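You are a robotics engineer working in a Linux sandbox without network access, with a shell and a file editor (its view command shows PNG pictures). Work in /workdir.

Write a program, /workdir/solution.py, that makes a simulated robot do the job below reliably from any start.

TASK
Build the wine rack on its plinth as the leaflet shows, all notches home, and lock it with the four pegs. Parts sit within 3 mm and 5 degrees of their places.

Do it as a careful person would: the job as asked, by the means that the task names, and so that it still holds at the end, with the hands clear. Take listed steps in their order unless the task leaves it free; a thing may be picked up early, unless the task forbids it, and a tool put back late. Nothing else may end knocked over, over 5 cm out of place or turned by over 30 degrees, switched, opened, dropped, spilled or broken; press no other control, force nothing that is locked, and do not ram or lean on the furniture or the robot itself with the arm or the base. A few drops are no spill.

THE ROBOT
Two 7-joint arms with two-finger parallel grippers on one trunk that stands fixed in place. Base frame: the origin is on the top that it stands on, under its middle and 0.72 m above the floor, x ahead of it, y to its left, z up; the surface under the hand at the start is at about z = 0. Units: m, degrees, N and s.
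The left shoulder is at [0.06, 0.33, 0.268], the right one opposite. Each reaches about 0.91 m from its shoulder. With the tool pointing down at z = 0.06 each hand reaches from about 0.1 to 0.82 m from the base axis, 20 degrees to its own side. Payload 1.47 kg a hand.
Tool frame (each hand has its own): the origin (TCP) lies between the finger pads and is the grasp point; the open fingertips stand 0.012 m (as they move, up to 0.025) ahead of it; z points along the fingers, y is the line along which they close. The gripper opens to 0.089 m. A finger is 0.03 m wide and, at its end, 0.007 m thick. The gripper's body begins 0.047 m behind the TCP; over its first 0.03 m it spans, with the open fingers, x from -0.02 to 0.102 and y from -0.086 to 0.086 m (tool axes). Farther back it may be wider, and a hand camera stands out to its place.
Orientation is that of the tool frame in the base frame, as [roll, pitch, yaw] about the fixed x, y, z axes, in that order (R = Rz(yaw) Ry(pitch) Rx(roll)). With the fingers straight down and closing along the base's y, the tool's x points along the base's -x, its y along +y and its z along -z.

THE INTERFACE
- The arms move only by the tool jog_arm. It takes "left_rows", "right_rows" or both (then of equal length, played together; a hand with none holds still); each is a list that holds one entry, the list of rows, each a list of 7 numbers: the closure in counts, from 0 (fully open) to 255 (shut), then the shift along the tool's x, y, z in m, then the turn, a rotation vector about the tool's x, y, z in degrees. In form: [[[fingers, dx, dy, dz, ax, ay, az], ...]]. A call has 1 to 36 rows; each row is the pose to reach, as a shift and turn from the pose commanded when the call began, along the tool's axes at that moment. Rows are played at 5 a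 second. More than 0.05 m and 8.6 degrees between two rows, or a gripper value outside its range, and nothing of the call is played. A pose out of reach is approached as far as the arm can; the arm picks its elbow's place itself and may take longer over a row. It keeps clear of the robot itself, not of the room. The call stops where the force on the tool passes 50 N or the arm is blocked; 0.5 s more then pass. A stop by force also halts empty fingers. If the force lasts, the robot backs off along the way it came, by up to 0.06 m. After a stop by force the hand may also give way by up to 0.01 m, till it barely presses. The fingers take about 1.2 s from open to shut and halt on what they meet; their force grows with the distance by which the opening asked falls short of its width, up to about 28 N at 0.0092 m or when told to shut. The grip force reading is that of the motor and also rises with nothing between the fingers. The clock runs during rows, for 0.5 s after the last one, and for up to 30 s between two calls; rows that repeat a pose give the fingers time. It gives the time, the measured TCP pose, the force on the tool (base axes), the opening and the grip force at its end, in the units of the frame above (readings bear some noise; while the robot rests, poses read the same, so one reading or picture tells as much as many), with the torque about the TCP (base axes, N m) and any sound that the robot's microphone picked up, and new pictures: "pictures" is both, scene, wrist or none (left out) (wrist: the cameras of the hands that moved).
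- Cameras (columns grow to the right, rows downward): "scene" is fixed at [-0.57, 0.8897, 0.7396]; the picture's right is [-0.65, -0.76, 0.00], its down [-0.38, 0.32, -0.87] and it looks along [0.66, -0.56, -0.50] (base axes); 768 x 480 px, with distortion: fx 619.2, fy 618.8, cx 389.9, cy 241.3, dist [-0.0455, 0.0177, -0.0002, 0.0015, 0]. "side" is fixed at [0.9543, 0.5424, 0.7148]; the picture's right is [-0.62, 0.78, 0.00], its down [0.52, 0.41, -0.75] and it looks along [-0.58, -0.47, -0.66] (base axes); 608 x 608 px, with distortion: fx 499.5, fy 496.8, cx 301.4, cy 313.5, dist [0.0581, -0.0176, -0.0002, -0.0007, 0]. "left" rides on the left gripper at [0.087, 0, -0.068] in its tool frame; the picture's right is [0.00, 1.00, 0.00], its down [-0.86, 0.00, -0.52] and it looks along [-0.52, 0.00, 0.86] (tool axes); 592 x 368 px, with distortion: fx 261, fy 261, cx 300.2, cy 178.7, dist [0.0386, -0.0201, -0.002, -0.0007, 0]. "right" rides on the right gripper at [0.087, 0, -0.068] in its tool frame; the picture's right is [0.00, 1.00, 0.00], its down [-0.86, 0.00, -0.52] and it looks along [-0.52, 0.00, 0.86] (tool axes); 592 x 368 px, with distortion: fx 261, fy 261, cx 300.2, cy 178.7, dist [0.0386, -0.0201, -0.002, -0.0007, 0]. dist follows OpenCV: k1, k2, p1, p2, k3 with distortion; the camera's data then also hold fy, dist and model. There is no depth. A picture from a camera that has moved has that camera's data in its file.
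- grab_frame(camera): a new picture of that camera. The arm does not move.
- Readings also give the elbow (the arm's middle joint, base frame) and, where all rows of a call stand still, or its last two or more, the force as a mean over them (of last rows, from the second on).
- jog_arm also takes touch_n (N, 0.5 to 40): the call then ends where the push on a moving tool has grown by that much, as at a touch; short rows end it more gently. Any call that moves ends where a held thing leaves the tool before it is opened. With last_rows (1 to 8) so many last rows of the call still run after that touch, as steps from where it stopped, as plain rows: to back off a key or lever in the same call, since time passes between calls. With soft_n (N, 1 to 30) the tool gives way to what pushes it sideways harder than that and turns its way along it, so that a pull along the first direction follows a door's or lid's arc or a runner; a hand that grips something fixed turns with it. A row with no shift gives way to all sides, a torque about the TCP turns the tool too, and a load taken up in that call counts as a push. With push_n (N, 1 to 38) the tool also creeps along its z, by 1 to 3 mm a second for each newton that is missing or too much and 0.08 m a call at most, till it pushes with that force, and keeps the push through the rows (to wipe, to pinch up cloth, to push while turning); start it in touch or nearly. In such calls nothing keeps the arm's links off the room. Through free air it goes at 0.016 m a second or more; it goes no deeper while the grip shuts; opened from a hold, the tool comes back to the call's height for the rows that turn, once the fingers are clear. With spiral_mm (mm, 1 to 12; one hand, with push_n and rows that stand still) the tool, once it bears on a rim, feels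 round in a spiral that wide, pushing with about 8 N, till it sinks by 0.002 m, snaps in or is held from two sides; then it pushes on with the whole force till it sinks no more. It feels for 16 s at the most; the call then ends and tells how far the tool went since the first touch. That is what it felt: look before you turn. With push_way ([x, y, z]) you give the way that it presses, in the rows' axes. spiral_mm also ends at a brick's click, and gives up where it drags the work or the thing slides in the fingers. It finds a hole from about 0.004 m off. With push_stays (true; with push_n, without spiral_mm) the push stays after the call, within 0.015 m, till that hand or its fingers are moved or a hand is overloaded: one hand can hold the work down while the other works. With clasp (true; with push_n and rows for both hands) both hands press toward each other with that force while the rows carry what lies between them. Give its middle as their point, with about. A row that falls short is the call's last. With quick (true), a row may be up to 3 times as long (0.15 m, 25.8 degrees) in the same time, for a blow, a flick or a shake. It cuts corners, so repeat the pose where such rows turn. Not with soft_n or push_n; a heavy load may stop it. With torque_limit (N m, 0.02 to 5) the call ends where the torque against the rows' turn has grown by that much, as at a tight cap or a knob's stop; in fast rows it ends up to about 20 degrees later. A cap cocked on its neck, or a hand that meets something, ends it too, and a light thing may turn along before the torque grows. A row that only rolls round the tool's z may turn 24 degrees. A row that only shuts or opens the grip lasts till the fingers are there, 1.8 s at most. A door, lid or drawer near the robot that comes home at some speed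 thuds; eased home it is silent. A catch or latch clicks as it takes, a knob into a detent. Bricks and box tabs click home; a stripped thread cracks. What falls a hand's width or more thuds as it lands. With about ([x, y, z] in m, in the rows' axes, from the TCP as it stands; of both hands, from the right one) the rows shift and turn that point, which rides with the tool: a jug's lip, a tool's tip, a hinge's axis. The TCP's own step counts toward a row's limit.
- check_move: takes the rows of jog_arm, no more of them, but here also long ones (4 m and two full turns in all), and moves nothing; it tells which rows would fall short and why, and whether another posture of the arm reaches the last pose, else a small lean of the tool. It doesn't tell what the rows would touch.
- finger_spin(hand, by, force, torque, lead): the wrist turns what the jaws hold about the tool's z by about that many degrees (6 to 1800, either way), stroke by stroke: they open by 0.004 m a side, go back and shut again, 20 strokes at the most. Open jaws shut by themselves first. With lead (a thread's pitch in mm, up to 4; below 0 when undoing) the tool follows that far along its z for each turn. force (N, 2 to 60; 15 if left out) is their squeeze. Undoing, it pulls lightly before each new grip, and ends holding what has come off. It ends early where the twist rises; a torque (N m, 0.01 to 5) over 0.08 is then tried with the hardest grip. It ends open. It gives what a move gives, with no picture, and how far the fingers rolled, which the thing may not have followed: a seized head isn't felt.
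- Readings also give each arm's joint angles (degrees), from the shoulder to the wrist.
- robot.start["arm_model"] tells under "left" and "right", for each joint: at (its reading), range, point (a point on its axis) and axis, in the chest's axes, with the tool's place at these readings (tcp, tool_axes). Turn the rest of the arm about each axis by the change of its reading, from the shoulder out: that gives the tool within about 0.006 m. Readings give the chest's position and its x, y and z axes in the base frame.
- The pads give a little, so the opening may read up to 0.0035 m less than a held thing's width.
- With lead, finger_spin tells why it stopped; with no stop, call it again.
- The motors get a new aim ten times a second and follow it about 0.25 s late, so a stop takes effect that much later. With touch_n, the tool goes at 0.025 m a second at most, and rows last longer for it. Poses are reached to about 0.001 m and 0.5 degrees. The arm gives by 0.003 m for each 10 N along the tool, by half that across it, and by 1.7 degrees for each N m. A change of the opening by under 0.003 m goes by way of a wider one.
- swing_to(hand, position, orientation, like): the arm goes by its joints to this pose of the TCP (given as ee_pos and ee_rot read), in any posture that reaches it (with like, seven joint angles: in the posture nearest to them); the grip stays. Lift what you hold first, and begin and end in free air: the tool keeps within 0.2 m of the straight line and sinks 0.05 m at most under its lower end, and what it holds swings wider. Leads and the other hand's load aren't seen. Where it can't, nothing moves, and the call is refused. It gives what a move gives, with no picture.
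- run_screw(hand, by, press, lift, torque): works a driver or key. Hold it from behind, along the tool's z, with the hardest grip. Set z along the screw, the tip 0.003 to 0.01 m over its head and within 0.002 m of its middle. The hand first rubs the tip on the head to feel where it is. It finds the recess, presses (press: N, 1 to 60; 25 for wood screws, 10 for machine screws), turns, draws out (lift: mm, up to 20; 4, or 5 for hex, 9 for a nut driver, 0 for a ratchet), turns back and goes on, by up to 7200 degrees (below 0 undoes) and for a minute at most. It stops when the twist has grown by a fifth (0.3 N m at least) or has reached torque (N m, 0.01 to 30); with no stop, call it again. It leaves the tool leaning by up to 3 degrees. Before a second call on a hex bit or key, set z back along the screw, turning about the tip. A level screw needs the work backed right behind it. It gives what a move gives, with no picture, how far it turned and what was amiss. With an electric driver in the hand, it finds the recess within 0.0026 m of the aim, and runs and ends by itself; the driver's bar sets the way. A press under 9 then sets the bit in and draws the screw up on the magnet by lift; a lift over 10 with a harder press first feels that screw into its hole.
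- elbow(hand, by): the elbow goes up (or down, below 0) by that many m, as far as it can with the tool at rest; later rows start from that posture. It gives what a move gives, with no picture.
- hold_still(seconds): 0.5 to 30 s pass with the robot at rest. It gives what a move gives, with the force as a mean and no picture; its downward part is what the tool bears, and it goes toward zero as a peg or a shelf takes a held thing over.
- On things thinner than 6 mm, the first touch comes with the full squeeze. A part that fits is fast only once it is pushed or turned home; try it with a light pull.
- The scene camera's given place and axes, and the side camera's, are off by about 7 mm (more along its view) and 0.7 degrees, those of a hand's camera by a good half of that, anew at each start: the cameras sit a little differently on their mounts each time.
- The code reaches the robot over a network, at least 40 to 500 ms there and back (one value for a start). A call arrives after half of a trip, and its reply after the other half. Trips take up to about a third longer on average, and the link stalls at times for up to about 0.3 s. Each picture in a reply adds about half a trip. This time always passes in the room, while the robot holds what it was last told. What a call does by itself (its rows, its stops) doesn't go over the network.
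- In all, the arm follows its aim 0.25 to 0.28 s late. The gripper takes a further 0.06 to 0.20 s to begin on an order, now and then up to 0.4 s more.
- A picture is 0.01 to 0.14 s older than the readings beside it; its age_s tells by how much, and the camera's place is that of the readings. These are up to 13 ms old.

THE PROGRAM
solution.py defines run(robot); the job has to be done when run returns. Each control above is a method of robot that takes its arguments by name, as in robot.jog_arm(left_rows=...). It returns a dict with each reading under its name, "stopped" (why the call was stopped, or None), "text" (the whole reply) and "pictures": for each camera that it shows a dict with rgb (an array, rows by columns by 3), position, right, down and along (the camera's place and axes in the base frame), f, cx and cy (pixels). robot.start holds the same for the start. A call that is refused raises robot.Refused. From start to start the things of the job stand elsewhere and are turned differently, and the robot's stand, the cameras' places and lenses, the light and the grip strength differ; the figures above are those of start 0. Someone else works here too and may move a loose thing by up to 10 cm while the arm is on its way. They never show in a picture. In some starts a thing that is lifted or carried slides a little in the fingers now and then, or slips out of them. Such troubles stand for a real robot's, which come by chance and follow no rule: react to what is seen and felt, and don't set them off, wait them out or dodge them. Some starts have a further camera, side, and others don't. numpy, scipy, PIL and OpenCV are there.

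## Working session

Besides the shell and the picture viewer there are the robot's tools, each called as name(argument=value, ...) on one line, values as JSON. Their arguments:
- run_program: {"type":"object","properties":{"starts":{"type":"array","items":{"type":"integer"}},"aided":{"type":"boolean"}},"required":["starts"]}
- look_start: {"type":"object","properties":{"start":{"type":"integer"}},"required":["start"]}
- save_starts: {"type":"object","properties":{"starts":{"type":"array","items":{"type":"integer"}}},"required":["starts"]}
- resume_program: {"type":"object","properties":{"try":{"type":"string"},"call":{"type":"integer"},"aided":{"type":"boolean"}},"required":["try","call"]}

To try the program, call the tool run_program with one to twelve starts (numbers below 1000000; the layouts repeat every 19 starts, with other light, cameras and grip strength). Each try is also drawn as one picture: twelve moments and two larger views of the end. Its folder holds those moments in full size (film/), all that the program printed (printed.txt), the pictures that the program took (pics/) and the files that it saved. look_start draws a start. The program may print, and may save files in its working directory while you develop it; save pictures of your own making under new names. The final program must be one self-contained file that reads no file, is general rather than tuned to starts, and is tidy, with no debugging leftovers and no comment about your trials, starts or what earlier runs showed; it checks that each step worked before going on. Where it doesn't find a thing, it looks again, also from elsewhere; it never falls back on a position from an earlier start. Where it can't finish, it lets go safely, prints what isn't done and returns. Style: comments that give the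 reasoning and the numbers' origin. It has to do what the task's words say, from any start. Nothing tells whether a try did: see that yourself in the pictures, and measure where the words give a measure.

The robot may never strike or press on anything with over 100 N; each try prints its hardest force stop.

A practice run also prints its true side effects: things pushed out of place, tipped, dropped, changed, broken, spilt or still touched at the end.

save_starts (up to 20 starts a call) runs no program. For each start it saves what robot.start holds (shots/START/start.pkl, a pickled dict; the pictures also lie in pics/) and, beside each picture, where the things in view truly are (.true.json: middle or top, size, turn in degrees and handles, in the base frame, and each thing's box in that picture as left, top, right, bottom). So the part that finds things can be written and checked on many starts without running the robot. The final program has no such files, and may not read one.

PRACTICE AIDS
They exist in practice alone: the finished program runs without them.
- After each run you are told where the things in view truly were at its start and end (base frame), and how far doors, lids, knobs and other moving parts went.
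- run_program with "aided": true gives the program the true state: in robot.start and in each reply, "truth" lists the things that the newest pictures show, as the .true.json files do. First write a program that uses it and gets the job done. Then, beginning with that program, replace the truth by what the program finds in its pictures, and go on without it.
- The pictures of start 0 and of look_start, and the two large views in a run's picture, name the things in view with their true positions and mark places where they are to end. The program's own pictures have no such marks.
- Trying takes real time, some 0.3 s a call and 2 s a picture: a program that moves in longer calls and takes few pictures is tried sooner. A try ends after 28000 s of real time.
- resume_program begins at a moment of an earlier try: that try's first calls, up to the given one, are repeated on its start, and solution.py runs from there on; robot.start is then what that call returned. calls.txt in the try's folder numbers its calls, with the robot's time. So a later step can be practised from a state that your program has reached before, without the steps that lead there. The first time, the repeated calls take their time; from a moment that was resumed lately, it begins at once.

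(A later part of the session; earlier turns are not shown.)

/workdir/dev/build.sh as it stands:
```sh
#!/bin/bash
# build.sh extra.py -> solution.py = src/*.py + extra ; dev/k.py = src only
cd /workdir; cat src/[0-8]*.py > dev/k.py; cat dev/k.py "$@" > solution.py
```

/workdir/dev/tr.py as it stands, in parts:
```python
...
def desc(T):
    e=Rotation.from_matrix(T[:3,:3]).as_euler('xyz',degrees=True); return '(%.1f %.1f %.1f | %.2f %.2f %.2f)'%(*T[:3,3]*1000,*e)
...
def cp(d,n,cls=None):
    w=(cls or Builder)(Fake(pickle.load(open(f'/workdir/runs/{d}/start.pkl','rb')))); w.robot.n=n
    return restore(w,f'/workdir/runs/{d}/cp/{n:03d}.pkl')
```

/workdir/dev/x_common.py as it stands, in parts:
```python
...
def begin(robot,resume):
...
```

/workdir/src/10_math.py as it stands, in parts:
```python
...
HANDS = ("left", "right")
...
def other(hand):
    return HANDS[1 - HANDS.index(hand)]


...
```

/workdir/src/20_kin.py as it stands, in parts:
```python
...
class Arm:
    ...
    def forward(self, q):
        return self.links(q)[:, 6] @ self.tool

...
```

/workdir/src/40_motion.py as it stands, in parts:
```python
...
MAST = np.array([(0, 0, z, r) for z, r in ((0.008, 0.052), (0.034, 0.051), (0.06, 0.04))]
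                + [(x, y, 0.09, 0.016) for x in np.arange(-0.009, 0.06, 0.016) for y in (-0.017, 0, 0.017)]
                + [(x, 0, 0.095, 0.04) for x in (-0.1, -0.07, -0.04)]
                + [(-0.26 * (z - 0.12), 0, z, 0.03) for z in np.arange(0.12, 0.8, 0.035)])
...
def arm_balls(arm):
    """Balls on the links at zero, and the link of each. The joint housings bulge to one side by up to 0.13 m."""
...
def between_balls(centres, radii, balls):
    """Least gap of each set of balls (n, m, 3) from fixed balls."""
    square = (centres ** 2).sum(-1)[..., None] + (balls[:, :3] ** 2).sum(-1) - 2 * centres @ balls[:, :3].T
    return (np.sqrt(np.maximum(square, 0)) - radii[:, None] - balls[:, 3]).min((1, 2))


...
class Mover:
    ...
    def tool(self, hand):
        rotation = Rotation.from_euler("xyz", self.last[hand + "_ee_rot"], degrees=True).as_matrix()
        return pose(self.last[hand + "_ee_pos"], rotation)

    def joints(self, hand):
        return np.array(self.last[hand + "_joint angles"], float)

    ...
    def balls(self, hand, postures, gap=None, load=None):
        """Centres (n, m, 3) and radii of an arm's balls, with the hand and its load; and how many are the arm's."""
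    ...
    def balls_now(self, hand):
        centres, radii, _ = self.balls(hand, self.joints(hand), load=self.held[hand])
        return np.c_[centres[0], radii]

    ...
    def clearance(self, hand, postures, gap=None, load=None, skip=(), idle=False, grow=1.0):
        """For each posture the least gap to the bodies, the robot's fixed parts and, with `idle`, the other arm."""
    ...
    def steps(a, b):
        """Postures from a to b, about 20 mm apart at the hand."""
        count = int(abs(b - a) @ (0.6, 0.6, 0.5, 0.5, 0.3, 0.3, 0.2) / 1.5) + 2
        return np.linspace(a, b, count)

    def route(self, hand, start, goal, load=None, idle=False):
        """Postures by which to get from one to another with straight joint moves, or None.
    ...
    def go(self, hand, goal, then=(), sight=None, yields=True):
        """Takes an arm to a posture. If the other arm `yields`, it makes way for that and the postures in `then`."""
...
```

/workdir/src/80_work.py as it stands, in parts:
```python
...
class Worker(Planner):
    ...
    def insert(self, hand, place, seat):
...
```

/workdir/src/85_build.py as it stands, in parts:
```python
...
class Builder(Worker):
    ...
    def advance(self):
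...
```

View /workdir/runs/015_start11/film.png

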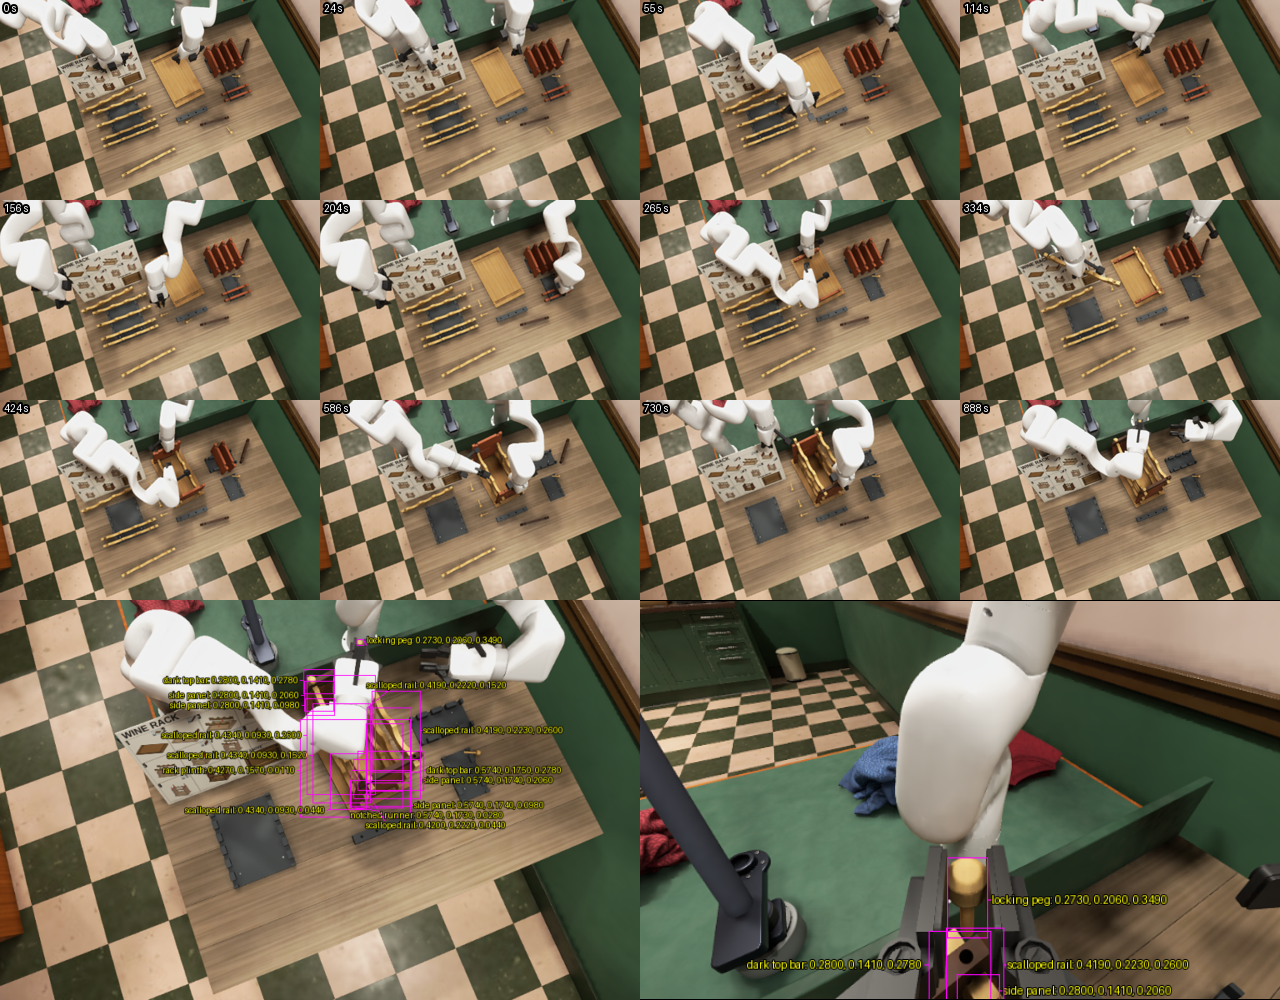

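```bash
cd /workdir && for s in 11 3 7; do echo "--- $s"; tail -22 runs/015_start$s/log.txt | cut -c1-170; done; for s in 0 2 4 6 8; do echo "--- $s"; tail -9 runs/015_start$s/log.txt | cut -c1-170; tail -2 runs/015_start$s/calls.txt | cut -c1-400; done
```

```text
--- 11
 846.4 #454   measure peg 0.705 30 0.630 (0.4 1.5 -2.3 | 1.80 -0.30 -0.16)
 846.4 #454   in hand (-6.5 0.0 19.0 | 94.34 -0.06 90.00) (-8.7 0.4 20.7 | 96.14 0.13 89.71)
 846.4 #454   measure top bar 0.719 102 0.600 (0.2 -0.1 -0.1 | 0.11 0.01 0.11)
 851.0 #457   creep (-0.1 -0.2 26.1 | 0.02 0.02 -0.19) [-0.3  0.2  0.7] [ 0.01  0.   -0.04]
 854.9 #458   sink (0.1 0.6 -5.0 | 0.02 0.02 -0.29) [-0.1  0.8  0.7] [0.01 0.01 0.01] False
 857.9 #462   measure plinth 0.649 791 0.610 (0.0 -0.0 0.1 | 0.00 -0.06 -0.05)
 857.9 #462   measure peg 0.751 31 0.667 (-0.3 0.1 0.3 | -0.32 -0.21 0.01)
 857.9 #462 == checkpoint 16 cpu 123
 857.9 #462 take right peg at (0.431, -0.018, 0.007) 0.077 (-1.6 -18.4 8.5 | 180.00 -82.41 84.99) 0.034
 866.5 #465   measure peg 0.630 47 0.502 (0.2 0.2 0.0 | 0.20 1.08 -0.14)
 868.3 #467   measure peg 0.662 94 0.584 (0.1 0.3 -0.2 | 0.14 0.06 -0.01)
 872.5 #469   down None (0.4 -1.4 -0.3 | 0.10 0.05 -0.06) [0.  0.2 0.3]
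 874.2 #470   shut 0.018 27.900 (0.1 -0.4 -0.4 | 0.10 0.05 -0.06) [ 0.7 -0.7  0.2]
 875.9 #471   lift None 0.018 [-0.8 -1.  -0.2]
 875.9 #471 == checkpoint 16 cpu 125
 875.9 #471 fit right peg (148.0 -64.9 311.0 | 0.00 0.00 -120.00) [  40.8601   30.1113    0.       82.172    74.5672  105.8588 -115.6133]
 887.4 #475   watched True [ -34.8   15.3   -0.2  106.    38.2  134.6 -148.1]
 887.4 #477   measure plinth 0.641 817 0.572 (-0.1 0.9 -0.2 | 0.06 0.04 0.00)
 887.4 #477   measure peg 0.126 19 0.123 (0.5 6.0 -0.9 | 0.91 -0.08 -0.00)
 887.4 #477   measure peg 0.712 9 0.566 (0.1 -1.4 -0.7 | -0.59 -0.11 -0.08)
       TROUBLE the peg is not seen in the hand
 887.4 #477 == checkpoint 16 cpu 127
--- 3
 777.6 #374   in hand (-0.1 0.0 32.8 | 180.00 0.27 0.00) (0.1 -0.1 31.8 | -179.80 0.02 0.12)
 777.6 #374   measure rail 0.722 122 0.614 (0.0 -0.3 -0.2 | 0.24 -0.04 0.02)
 777.6 #374   measure rail 0.756 173 0.692 (-0.2 -0.4 -0.0 | -0.40 0.03 0.00)
 784.0 #377   creep (0.3 0.3 23.8 | 0.10 -0.38 -0.12) [ 0.  -0.2  0.1] [-0.02  0.02 -0.01]
 788.0 #378   sink (-0.0 0.3 0.0 | 0.40 0.02 -0.11) [ 0.  -0.5  0.4] [ 0.01 -0.01  0.  ] True
 791.8 #382   measure plinth 0.670 1174 0.641 (0.4 0.0 -0.1 | 0.02 -0.04 0.01)
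 791.8 #382   measure top bar 0.735 153 0.709 (0.0 -0.3 -0.2 | -0.53 0.25 -0.13)
 791.8 #382 == checkpoint 14 cpu 87
 791.8 #382 take right peg at (0.129, 0.155, 0.008) 0.077 (-0.0 -18.5 7.9 | 180.00 84.24 -90.06) 0.034
 810.2 #388   measure peg 0.712 52 0.623 (-0.4 0.2 -0.7 | 0.04 -0.37 0.04)
 812.5 #390   measure peg 0.726 102 0.635 (0.0 0.5 0.4 | 0.07 0.03 -0.00)
 817.6 #392   down None (0.9 -0.5 -1.2 | 0.00 0.01 -0.22) [ 0.2  0.  -0.2]
 819.5 #393   shut 0.017 27.600 (0.8 -0.4 -1.2 | 0.00 0.01 -0.22) [-0.4 -0.1  0.2]
 821.4 #394   lift None 0.017 [-0.1 -0.3  0.4]
 821.4 #394 == checkpoint 14 cpu 92
 821.4 #394 fit right peg (-148.0 -65.0 311.0 | -0.00 0.00 30.00) [ 22.8458  15.1675   0.     104.2185  73.0738 106.8053  57.1303]
 831.8 #398   watched True [-13.1  -3.7  -3.2 111.8  50.5 112.4 -45.8]
 831.8 #400   measure plinth 0.660 429 0.552 (0.9 0.3 0.2 | 0.02 -0.06 0.05)
 831.8 #400   measure peg 0.374 23 0.334 (0.0 0.0 -0.0 | 0.05 0.00 -0.00)
 831.8 #400   measure peg 0.381 22 0.342 (0.0 0.1 -0.1 | 0.08 0.00 -0.00)
       TROUBLE the peg is not seen in the hand
 831.8 #400 == checkpoint 14 cpu 93
--- 7
 814.6 #445 fit left peg (-148.0 65.0 311.0 | 0.00 0.00 150.00) [ 58.8795  -3.9102   0.     152.852   36.4621 -60.7356 -18.0056]
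 829.7 #450   watched True [ 37.2 -72.6   1.1 172.5   5.8  16.3  73.9]
 829.7 #452   measure plinth 0.615 1256 0.570 (-0.0 0.9 0.5 | 0.11 -0.07 0.07)
 829.7 #452   measure peg 0.732 17 0.607 (-0.0 0.5 1.7 | 2.12 0.01 0.00)
 829.7 #452   measure peg 0.713 47 0.562 (0.1 -1.2 -1.0 | 1.70 -0.08 -0.06)
 829.7 #452   in hand (-5.9 0.0 18.6 | 93.23 0.23 90.01) (-5.2 0.1 17.9 | 97.06 0.29 89.95)
 829.7 #452   measure top bar 0.688 147 0.572 (0.0 -0.3 0.2 | 0.06 -0.01 -0.02)
 834.4 #455   creep (0.0 0.4 26.2 | 0.01 -0.08 -0.02) [-0.3 -0.5  0.6] [-0.02 -0.02  0.  ]
 838.3 #456   sink (0.2 -0.7 -4.9 | 0.23 0.29 -0.05) [-0.7  0.   0.8] [ 0.01 -0.03  0.01] False
 841.3 #460   measure plinth 0.610 1724 0.588 (-0.5 0.3 0.0 | 0.03 0.06 -0.00)
 841.3 #460   measure peg 0.694 48 0.644 (-0.1 -0.4 0.8 | -0.01 -0.93 -0.01)
 841.3 #460 == checkpoint 16 cpu 125
 841.3 #460 take right peg at (0.239, 0.060, 0.007) 0.077 (-4.8 -17.8 8.4 | -180.00 -82.47 75.00) 0.034
 851.8 #464   measure peg 0.660 49 0.602 (0.1 0.2 1.0 | 0.04 -0.05 0.01)
 853.9 #466   measure peg 0.666 98 0.471 (0.0 0.1 -1.1 | 0.13 -0.05 0.00)
 858.1 #468   down None (-1.1 0.5 -0.2 | 0.20 -0.08 -0.27) [-0.4  0.5  0.3]
 859.8 #469   shut 0.017 28.300 (-0.8 1.0 -0.0 | 0.20 -0.08 -0.27) [-0.7  0.1 -0.2]
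 861.4 #470   lift None 0.017 [ 0.5 -0.5 -0.6]
 861.4 #470 == checkpoint 16 cpu 127
 861.4 #470 fit right peg (-148.0 -65.0 311.0 | 0.00 0.00 -120.00) [ 15.8941   8.8425   0.     131.6517 -42.2017 -50.1851  25.7018]
       TROUBLE the right arm's swing was refused: it found no way there; nothing moved
 863.8 #472 == checkpoint 16 cpu 127
--- 0
 187.5 #76   measure runner 0.764 58 0.605 (0.5 0.6 -0.2 | 0.06 -0.04 0.04)
 189.4 #78   measure runner 0.753 107 0.579 (-0.1 -0.0 -0.4 | 0.09 -0.04 0.00)
 193.9 #80   down None (-0.2 0.4 -0.3 | -0.12 -0.02 -0.10) [ 0.7 -0.9  0.8]
 195.7 #81   shut 0.014 27.900 (-0.3 0.4 -0.5 | -0.12 -0.02 -0.10) [-0.3 -0.6  0.8]
 197.4 #82   lift None 0.014 [ 0.   0.1 -0.5]
 197.4 #82 == checkpoint 1 cpu 42
 197.4 #82 fit left runner (148.0 0.0 13.0 | 0.00 0.00 -90.00) [  53.8896   39.6397    0.       83.3679   10.7852   64.3965 -131.0654]
       TROUBLE the left arm's swing was refused: it found no way there; nothing moved
 201.0 #84 == checkpoint 1 cpu 43
82 197.4 s jog_arm
83 201.0 s swing_to
--- 2
 187.6 #84   measure plinth 0.699 200 0.596 (0.2 -0.2 0.2 | -0.02 0.04 0.06)
 187.6 #84   measure runner 0.688 154 0.558 (-0.1 -0.2 -0.1 | -0.26 -0.01 0.09)
 187.6 #84 == checkpoint 1 cpu 47
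 187.6 #84 take right runner at (0.152, -0.331, 0.014) 8.511 (46.7 0.0 39.1 | 180.00 36.00 0.00) 0.030
 196.8 #87   measure runner 0.792 71 0.590 (-1.1 -0.4 -0.1 | 0.27 0.13 -0.13)
 198.2 #89   measure runner 0.770 141 0.518 (-0.6 0.2 -0.1 | 0.35 0.08 -0.02)
 200.7 #90   down out of reach (-2.4 1.7 -22.4 | -0.21 0.23 -0.06) [-0.3 -0.4  0.1]
       TROUBLE the fingers did not get to the runner at (0.152, -0.330, 0.014): out of reach
 200.7 #90 == checkpoint 1 cpu 52
89 198.3 s grab_frame
90 200.7 s jog_arm
--- 4
 674.0 #312   measure rail 0.794 90 0.703 (-0.2 0.2 -0.1 | -0.45 -0.14 -0.04)
 676.1 #314   measure rail 0.802 170 0.721 (0.1 -0.3 -0.1 | -0.48 0.00 0.02)
 681.2 #316   down None (-0.2 -0.2 -0.4 | -0.19 0.16 0.04) [0. 1. 0.]
 683.2 #317   shut 0.014 23.200 (-0.1 0.7 -1.0 | -0.29 0.16 0.14) [ 1.2 -0.2  2.5]
 684.8 #318   lift None 0.014 [  2.3   3.7 -17.2]
 684.8 #318 == checkpoint 11 cpu 94
 684.8 #318 fit right rail (-0.0 65.0 238.0 | 0.00 0.00 180.00) [  34.0776   19.5104    0.       76.1456    0.0204   84.514  -117.731 ]
       TROUBLE the right arm's swing stopped: stopped (right hand): the held thing left the tool; the commanded pose is now the measured one
 688.2 #319 == checkpoint 11 cpu 95
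318 684.8 s jog_arm
319 688.2 s swing_to
--- 6
 185.9 #72   down None (0.6 -0.1 -0.2 | 0.02 -0.01 -0.02) [0.4 0.  0. ]
 187.8 #73   shut 0.021 20.500 (0.0 0.0 -0.1 | 0.25 0.17 -0.30) [0.3 0.7 0.5]
 189.8 #74   lift None 0.021 [0.  0.  0.5]
 189.8 #74 == checkpoint 0 cpu 56
 189.8 #74 set down left peg (343.8 550.3 10.9 | -82.47 -4.96 149.35)
 202.8 #79   down (1.6 -19.3 2.7 | -0.05 -0.05 0.05) [-0.4  1.1 -0.1] [-0.01  0.01  0.05] stopped in row 2 (left hand): the held thing left the tool; the commanded pose i
 206.4 #82   measure peg 0.048 37 0.068 (-1.1 -0.5 -2.9 | 0.11 -1.32 0.17)
       TROUBLE the peg at (0.350, 0.561, 0.007) is not where it was put
 206.4 #82 == checkpoint 0 cpu 59
81 206.4 s jog_arm
82 206.7 s grab_frame
--- 8
 129.7 #54   measure peg 0.626 44 0.500 (-0.6 0.1 -1.4 | 0.08 -1.65 0.07)
 130.9 #56   measure peg 0.633 97 0.574 (0.4 0.5 0.8 | 0.24 0.55 -0.02)
 134.5 #58   down None (-0.0 -0.5 1.2 | 0.06 0.09 -0.35) [-0.3 -0.2  0.6]
 136.1 #59   shut 0.017 28.400 (0.1 -0.8 1.3 | -0.13 0.09 0.05) [-0.3  1.   0.4]
 137.6 #60   lift None 0.017 [ 0.6 -0.7  0.4]
 137.6 #60 == checkpoint 0 cpu 43
 137.6 #60 set down left peg (284.8 30.3 10.9 | -82.50 0.00 150.00)
       TROUBLE the left arm's swing was refused: it found no way there; nothing moved
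 137.6 #61 == checkpoint 0 cpu 47
59 136.1 s jog_arm
60 137.6 s jog_arm
```

```bash
cd /workdir && cat runs/015_start*/log.txt | grep "sink\|wiggle" | awk '{print $3}' | sort | uniq -c; for s in 3 4 7 11; do echo "--- $s"; grep -A3 -B2 "wiggle" runs/015_start$s/log.txt | grep "creep\|sink\|wiggle" | cut -c1-130; done
```

```text
     63 sink
      4 wiggle
--- 3
 244.6 #98   creep (-0.5 0.0 10.2 | -0.04 0.18 0.16) [ 0.2  0.5 -0.2] [-0.01  0.   -0.03]
 246.6 #99   sink (-0.5 -0.1 5.7 | -0.14 0.08 0.08) [-0.4 -1.   0.4] [-0.07  0.01 -0.04] True
 249.9 #100   wiggle (0.2 -0.3 -0.6 | -0.04 0.08 -0.14) [-2.7 -4.1  2.9] [-0.05  0.12  0.04] None
 251.7 #101   sink (0.3 -0.2 -0.6 | -0.04 0.08 -0.04) [0.1 0.  1.3] [-0.03  0.02 -0.02] True
--- 4
--- 7
--- 11
 382.2 #189   creep (0.9 -0.1 22.6 | 0.23 -0.21 0.03) [-1.   0.6 -0.6] [-0.02 -0.02  0.04]
 385.1 #190   sink (-0.5 0.7 7.4 | 0.23 -0.11 0.03) [ 0.7  0.  -0.7] [0.   0.01 0.01] True
 388.2 #191   wiggle (0.1 -0.2 0.4 | -0.27 0.29 0.03) [-0.9  1.7  2.6] [0.09 0.06 0.  ] None
 389.9 #192   sink (0.2 -0.4 0.5 | -0.07 0.19 0.03) [ 1.3 -0.6  0. ] [ 0.14 -0.04  0.  ] True
 421.5 #213   creep (0.7 -0.3 22.9 | 0.08 -0.21 -0.04) [-0.6  0.9 -1.5] [ 0.01 -0.01  0.02]
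 424.0 #214   sink (0.2 -0.4 10.8 | -0.02 -0.21 -0.04) [ 0.   0.6 -1.5] [-0.01  0.02  0.01] True
 427.2 #215   wiggle (-0.7 0.6 1.0 | 0.08 0.09 -0.14) [ 0.4 -1.2  2.8] [ 0.14 -0.04 -0.03] None
 428.4 #216   sink (-0.2 0.9 0.9 | 0.38 -0.01 -0.04) [-0.3  0.9  0.8] [-0.05  0.01  0.  ] True
 496.4 #260   creep (1.2 0.4 23.4 | 0.02 -0.19 0.22) [ 0.3 -0.2 -0.7] [-0.01  0.   -0.01]
 499.8 #261   sink (-0.4 -0.0 4.5 | 0.02 0.11 -0.18) [ 0.3 -0.3  1.5] [ 0.03 -0.16 -0.11] True
 503.0 #262   wiggle (-0.0 0.2 4.2 | 0.02 0.11 -0.08) [-0.5 -1.   3.4] [-0.02  0.05 -0.17] None
 504.8 #263   sink (-0.1 0.0 -0.1 | 0.02 -0.09 0.02) [-0.3 -0.2  0.1] [ 0.02 -0.14 -0.01] True
```

```bash
cd /workdir && ls runs/015_start0 | head -20; cat > /tmp/a.py <<'E'
import sys; sys.path.insert(0,'/workdir/dev')
from tr import *
np.set_printoptions(precision=1,suppress=True,linewidth=200)
for d,n0,n in (('015_start0',82,84),('015_start8',60,61),('015_start7',470,472)):
    w0=cp(d,n0); w=cp(d,n)
    print(d)
    for h in HANDS: print('  ',h,w0.joints(h),'->',w.joints(h),desc(w.tool(h)), w.held[h] and w.held[h][0].shape.name)
    print('  shunned',w.shunned)
    h,goal=w.shunned[-1]
    way=w.route(h,w.joints(h),goal,w.held[h])
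    for q in way: print('    way',q,desc(w.arms[h].forward(q)[0]))
    for a,b in zip(way,way[1:]):
        st=w.steps(a,b); c,r,n_=w.balls(h,st); link=w.arm_balls[h][1]; outer=np.r_[link>=2,np.ones(len(r)-n_,bool)]
        print('    mast',(between_balls(c[:,outer],r[outer],MAST)*1000).min().round(),'other',(between_balls(c,r,w.balls_now(other(h)))*1000).min().round(), 'fixed',(between_balls(c[:,outer],r[outer],w.fixed[h])*1000).min().round(), 'start',(between_balls(c[:1,outer],r[outer],w.fixed[h])*1000).round())
print(w.arms['left'].limits.T)
E
python /tmp/a.py
```

```text
calls.txt
cp
film
film.png
log.txt
pics
printed.txt
solution.py
start.pkl
views
015_start0
   left [ 83.8   6.7   6.1 139.2   2.1  22.4  -2.8] -> [ 83.8   6.7   6.1 139.1   2.2  22.4  -2.8] (57.5 -137.2 87.0 | 178.60 -11.80 -90.60) runner
   right [  30.4  -20.2   -0.2  110.1   -0.3   89.8 -100. ] -> [  -9.8  -19.9    0.   109.9    0.    90.1 -100. ] (422.3 -392.9 391.7 | -179.90 0.00 90.20) None
  shunned [('left', array([  53.9,   39.6,    0. ,   83.4,   10.8,   64.4, -131.1]))]
    way [ 83.8   6.7   6.1 139.1   2.2  22.4  -2.8] (57.9 -138.0 87.7 | 178.60 -11.87 -90.49)
    way [ 33.3 -41.9   0.  122.6 -10.4  95.4 -49. ] (303.1 225.2 415.9 | -170.20 5.13 -80.50)
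    way [  53.9   39.6    0.    83.4   10.8   64.4 -131.1] (386.2 -177.4 87.0 | -179.94 -11.96 -179.66)
    mast 32.0 other 45.0 fixed 30.0 start [31.]
    mast 151.0 other 100.0 fixed 120.0 start [120.]
015_start8
   left [ 21.2  47.3  -3.5  77.8 -42.4  49.6  96.2] -> [ 21.2  47.3  -3.5  77.8 -42.4  49.6  96.2] (750.9 201.6 90.4 | -179.90 -36.00 50.30) peg
   right [ 29.1 -19.9   0.8 109.9   0.2  90.1 100.1] -> [ 29.1 -19.9   0.8 109.9   0.2  90.1 100.1] (378.0 -146.2 392.0 | 179.90 -0.10 -70.30) None
  shunned [('left', array([  34.9,   -1.7,    0. ,  149.6,   61.8,   48.1, -134.6]))]
    way [ 21.2  47.3  -3.5  77.8 -42.4  49.6  96.2] (750.7 202.2 90.5 | -179.89 -36.03 50.32)
    way [ -4.  -12.    0.   92.   -6.6  87.7 -99.5] (497.3 389.1 477.8 | -168.90 8.46 -94.21)
    way [  34.9   -1.7    0.   149.6   61.8   48.1 -134.6] (284.7 30.2 92.9 | -179.94 -41.20 -120.03)
    mast 218.0 other 189.0 fixed 120.0 start [120.]
    mast 182.0 other 151.0 fixed 120.0 start [120.]
015_start7
   left [  7.5 -55.1   0.7 120.    0.7 114.9  73.5] -> [  7.5 -55.1   0.8 120.    0.7 114.9  73.5] (201.7 305.0 447.7 | 179.80 0.00 65.30) None
   right [ 63.1   9.3   2.  132.9  -0.3  37.7   3.6] -> [ 40.7 -25.1  -1.  115.  -21.5  90.1  14.8] (380.7 -181.5 403.7 | 159.50 -5.30 25.90) peg
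  shunned [('right', array([ 15.9,   8.8,   0. , 131.7, -42.2, -50.2,  25.7]))]
    way [ 40.7 -25.1  -1.  115.  -21.5  90.1  14.8] (380.9 -181.5 403.3 | 159.57 -5.27 25.91)
    way [ 15.9   8.8   0.  131.7 -42.2 -50.2  25.7] (568.1 -18.8 369.8 | -178.77 -82.41 46.02)
    mast 280.0 other 324.0 fixed 120.0 start [120.]
[[-175. -116. -175.   -3. -175.  -95. -175.]
 [ 175.  118.  175.  181.  175.  178.  175.]]
```

```bash
cd /workdir && cat > /tmp/a.py <<'E'
import sys; sys.path.insert(0,'/workdir/dev')
from tr import *
np.set_printoptions(precision=1,suppress=True,linewidth=200)
class R:
    Refused=RuntimeError
    def __init__(s,w): s.w=w; s.n=0
    def swing_to(s,hand,position,orientation,like):
        w=s.w; a=w.joints(hand); b=np.array(like); T=w.arms[hand].forward(np.linspace(a,b,9)); arc=T[:,:3,3]
        st=w.steps(a,b); c,r,n_=w.balls(hand,st); link=w.arm_balls[hand][1]; outer=np.r_[link>=2,np.ones(len(r)-n_,bool)]
        print('  swing',hand,a,'->',b,desc(T[-1]),'bulge %.3f'%np.linalg.norm(arc-np.linspace(arc[0],arc[-1],9),axis=1).max(),'tilt',np.degrees(np.arccos(-T[:,2,2])),'mast %.3f'%between_balls(c[:,outer],r[outer],MAST).min())
        l=dict(w.last); l[hand+'_joint angles']=like; l[hand+'_ee_pos']=position; l[hand+'_ee_rot']=orientation; l['stopped']=None; s.n+=1
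        if s.n>3: raise KeyboardInterrupt
        return l
    def __getattr__(s,n): raise KeyboardInterrupt
for d,n0,n in (('015_start0',82,84),('015_start8',60,61),('015_start7',470,472)):
    w=cp(d,n0); w.robot=R(w); print(d)
    try: w.advance()
    except KeyboardInterrupt: pass
E
python /tmp/a.py; grep -l "found no way" runs/*/printed.txt runs/*/log.txt 2>/dev/null
```

```text
015_start0
  swing right [  30.4  -20.2   -0.2  110.1   -0.3   89.8 -100. ] -> [ -10.  -20.    0.  110.    0.   90. -100.] (421.9 -393.8 392.1 | 180.00 0.00 90.00) bulge 0.022 tilt [0.4 0.3 0.3 0.2 0.2 0.1 0.1 0.  0. ] mast 0.250
  swing left [ 83.8   6.7   6.1 139.2   2.1  22.4  -2.8] -> [  53.9  -25.     0.   115.    10.8   90.  -131.1] (224.3 26.3 390.9 | -172.87 -8.11 174.54) bulge 0.059 tilt [11.8 10.5  9.2  8.3  7.7  7.8  8.4  9.5 10.8] mast 0.032
  swing left [  53.9  -25.     0.   115.    10.8   90.  -131.1] -> [  53.9   39.6    0.    83.4   10.8   64.4 -131.1] (386.2 -177.4 87.0 | -179.94 -11.96 -179.66) bulge 0.051 tilt [10.8 10.8 10.9 10.9 11.1 11.2 11.4 11.7 12. ] mast 0.151
  swing right [ -10.  -20.    0.  110.    0.   90. -100.] -> [-36.5 -31.8  -0.  169.3  57.2  69.7 -61.7] (325.2 -312.1 153.6 | -128.05 -13.40 -16.13) bulge 0.020 tilt [ 0.   7.9 15.7 23.2 30.4 37.2 43.3 48.7 53.2] mast 0.189
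015_start8
  swing left [ 21.2  47.3  -3.5  77.8 -42.4  49.6  96.2] -> [  22.5  -21.1    0.   134.    13.2  102.7 -167. ] (231.3 195.5 259.4 | -174.56 -37.56 169.85) bulge 0.041 tilt [36.  31.2 26.5 22.6 20.6 21.6 25.4 31.1 37.9] mast 0.209
  swing left [  22.5  -21.1    0.   134.    13.2  102.7 -167. ] -> [  34.9   -1.7    0.   149.6   61.8   48.1 -134.6] (284.7 30.2 92.9 | -179.94 -41.20 -120.03) bulge 0.042 tilt [37.9 38.  38.9 40.2 41.6 42.6 43.  42.6 41.2] mast 0.174
015_start7
  swing right [ 63.1   9.3   2.  132.9  -0.3  37.7   3.6] -> [ 39.5 -25.    0.  115.  -21.3  90.   14.7] (380.8 -181.2 403.2 | 159.38 -5.26 25.80) bulge 0.057 tilt [ 0.2  1.9  4.3  6.9  9.8 12.8 15.7 18.6 21.3] mast 0.139
  swing right [ 39.5 -25.    0.  115.  -21.3  90.   14.7] -> [ 15.9   8.8   0.  131.7 -42.2 -50.2  25.7] (568.1 -18.8 369.8 | -178.77 -82.41 46.02) bulge 0.111 tilt [21.3 25.9 32.8 40.5 48.5 56.5 64.7 73.2 82.4] mast 0.280
  swing left [  7.5 -55.1   0.7 120.    0.7 114.9  73.5] -> [ 21.1 -55.6   0.  124.1  -3.6  59.5  61.4] (362.1 225.4 582.4 | 132.83 -25.33 51.26) bulge 0.029 tilt [ 0.2  6.7 13.2 19.7 26.1 32.6 39.1 45.6 52.1] mast 0.203
  swing left [ 21.1 -55.6   0.  124.1  -3.6  59.5  61.4] -> [ 13.6 -32.9   0.  144.4 -22.5  -1.9  39.1] (526.2 183.6 471.6 | 141.25 -64.26 27.29) bulge 0.033 tilt [52.1 54.6 57.1 59.6 62.  64.3 66.4 68.4 70.2] mast 0.200
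runs/004_start0/printed.txt
runs/011_start1/printed.txt
runs/015_start0/printed.txt
runs/015_start7/printed.txt
runs/015_start8/printed.txt
runs/011_start1/log.txt
runs/015_start0/log.txt
runs/015_start7/log.txt
runs/015_start8/log.txt
```

```bash
cd /workdir && cat > dev/x_exp.py <<'E'
RESUME=('015_start8',60)
def run(robot):
    w=begin(robot,RESUME); rng=np.random.default_rng(1); out=[]; np.set_printoptions(precision=0,suppress=True,linewidth=200)
    h='left'
    def sw(b,say=True):
        b=np.array(b,float); a=w.joints(h); T=w.arms[h].forward(b)[0]; ang=Rotation.from_matrix(T[:3,:3]).as_euler('xyz',degrees=True)
        try: w.last=w.robot.swing_to(hand=h,position=T[:3,3].tolist(),orientation=ang.tolist(),like=b.tolist()); r='ok'
        except w.robot.Refused as e: r=str(e)
        out.append((a,b,r,w.joints(h),w.joints(other(h)),w.last['text'] if r=='ok' else ''))
        if say: print(a,b,r[:20],w.joints(h))
        return r=='ok'
    a0=w.joints(h)
    for q7 in (-167,-160,-150,-120):
        if sw([22.5,-21.1,0,134,13.2,102.7,q7]): break
    sw([22.5,-21.1,0,134,13.2,102.7,-167])
    sw([0,-20,0,110,0,90,0])
    w.go('right',np.array([-60,-40,0,125,0,95,0.]))
    n=0
    while n<260:
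        b=rng.uniform((-60,-60,0,30,-125,-85,-168),(100,70,0,172,125,170,168)); a=w.joints(h)
        if abs(b[5])<12: continue
        st=w.steps(a,b); T=w.arms[h].forward(np.linspace(a,b,9)); arc=T[:,:3,3]
        if np.linalg.norm(arc-np.linspace(arc[0],arc[-1],9),axis=1).max()>0.12 or arc[:,2].min()<arc[[0,-1],2].min()-0.03 or T[-1,2,2]>0.2: continue
        if w.clearance(h,st,load=w.held[h],idle=True)[3:].min()<0.03: continue
        c,r,_=w.balls(h,st)
        if (c[...,2]-r)[3:,12:].min()<0.17: continue
        sw(b,False); n+=1
    pickle.dump(out,open('swings.pkl','wb'))
E
dev/build.sh dev/x_common.py dev/x_exp.py
```

```text
(no output)
```

resume_program(try="015_start8", call=60)

```text
start 8: the program ran to its end; ended at 805 s after 267 calls; force stops 0; side effects: none; picture: runs/016_start8/film.png
truly, at the start (base frame, m): rack plinth middle [0.544, 0.135, 0.011], turned 92.0 degrees; notched runner middle [0.842, 0.315, 0.015], turned 101.0 degrees; notched runner middle [0.741, 0.463, 0.015], turned 80.0 degrees; scalloped rail middle [0.814, -0.218, 0.022], turned 53.0 degrees; scalloped rail middle [0.634, -0.24, 0.028], turned 90.0 degrees; side panel middle [0.431, 0.387, 0.059], turned 180.0 degrees; side panel middle [0.431, 0.439, 0.059], turned 180.0 degrees; scalloped rail middle [0.592, -0.24, 0.028], turned 90.0 degrees; scalloped rail middle [0.55, -0.24, 0.028], turned 90.0 degrees; side panel middle [0.431, 0.491, 0.059], turned 180.0 degrees; side panel middle [0.431, 0.543, 0.059], turned 180.0 degrees; scalloped rail middle [0.508, -0.24, 0.028], turned 90.0 degrees; scalloped rail middle [0.466, -0.24, 0.028], turned 90.0 degrees; dark top bar middle [0.6, 0.465, 0.023], turned 90.0 degrees; dark top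 bar middle [0.376, 0.676, 0.017], turned 160.0 degrees; locking peg middle [0.787, 0.102, 0.007], turned -17.0 degrees
truly, at the end (base frame, m): rack plinth middle [0.544, 0.135, 0.011], turned 92.0 degrees; notched runner middle [0.842, 0.315, 0.015], turned 101.0 degrees; notched runner middle [0.741, 0.463, 0.015], turned 80.0 degrees; scalloped rail middle [0.814, -0.218, 0.022], turned 53.0 degrees; scalloped rail middle [0.634, -0.24, 0.028], turned 90.0 degrees; side panel middle [0.431, 0.387, 0.059], turned 180.0 degrees; side panel middle [0.431, 0.439, 0.059], turned 180.0 degrees; scalloped rail middle [0.592, -0.24, 0.028], turned 90.0 degrees; scalloped rail middle [0.55, -0.24, 0.028], turned 90.0 degrees; side panel middle [0.431, 0.491, 0.059], turned 180.0 degrees; side panel middle [0.431, 0.543, 0.059], turned 180.0 degrees; scalloped rail middle [0.508, -0.24, 0.028], turned 90.0 degrees; scalloped rail middle [0.466, -0.24, 0.028], turned 90.0 degrees; dark top bar middle [0.6, 0.465, 0.023], turned 90.0 degrees; dark top bar middle [0.376, 0.676, 0.017], turned 160.0 degrees; locking peg middle [0.787, 0.102, 0.007], turned -17.0 degrees
[ 21.  47.  -4.  78. -42.  50.  96.] [  22.  -21.    0.  134.   13.  103. -167.] it found no way ther [ 21.  47.  -4.  78. -42.  50.  96.]
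[ 21.  47.  -4.  78. -42.  50.  96.] [  22.  -21.    0.  134.   13.  103. -160.] it found no way ther [ 21.  47.  -4.  78. -42.  50.  96.]
[ 21.  47.  -4.  78. -42.  50.  96.] [  22.  -21.    0.  134.   13.  103. -150.] it found no way ther [ 21.  47.  -4.  78. -42.  50.  96.]
[ 21.  47.  -4.  78. -42.  50.  96.] [  22.  -21.    0.  134.   13.  103. -120.] it found no way ther [ 21.  47.  -4.  78. -42.  50.  96.]
[ 21.  47.  -4.  78. -42.  50.  96.] [  22.  -21.    0.  134.   13.  103. -167.] it found no way ther [ 21.  47.  -4.  78. -42.  50.  96.]
[ 21.  47.  -4.  78. -42.  50.  96.] [  0. -20.   0. 110.   0.  90.   0.] ok [  0. -20.  -0. 110.  -0.  90.   0.]
```

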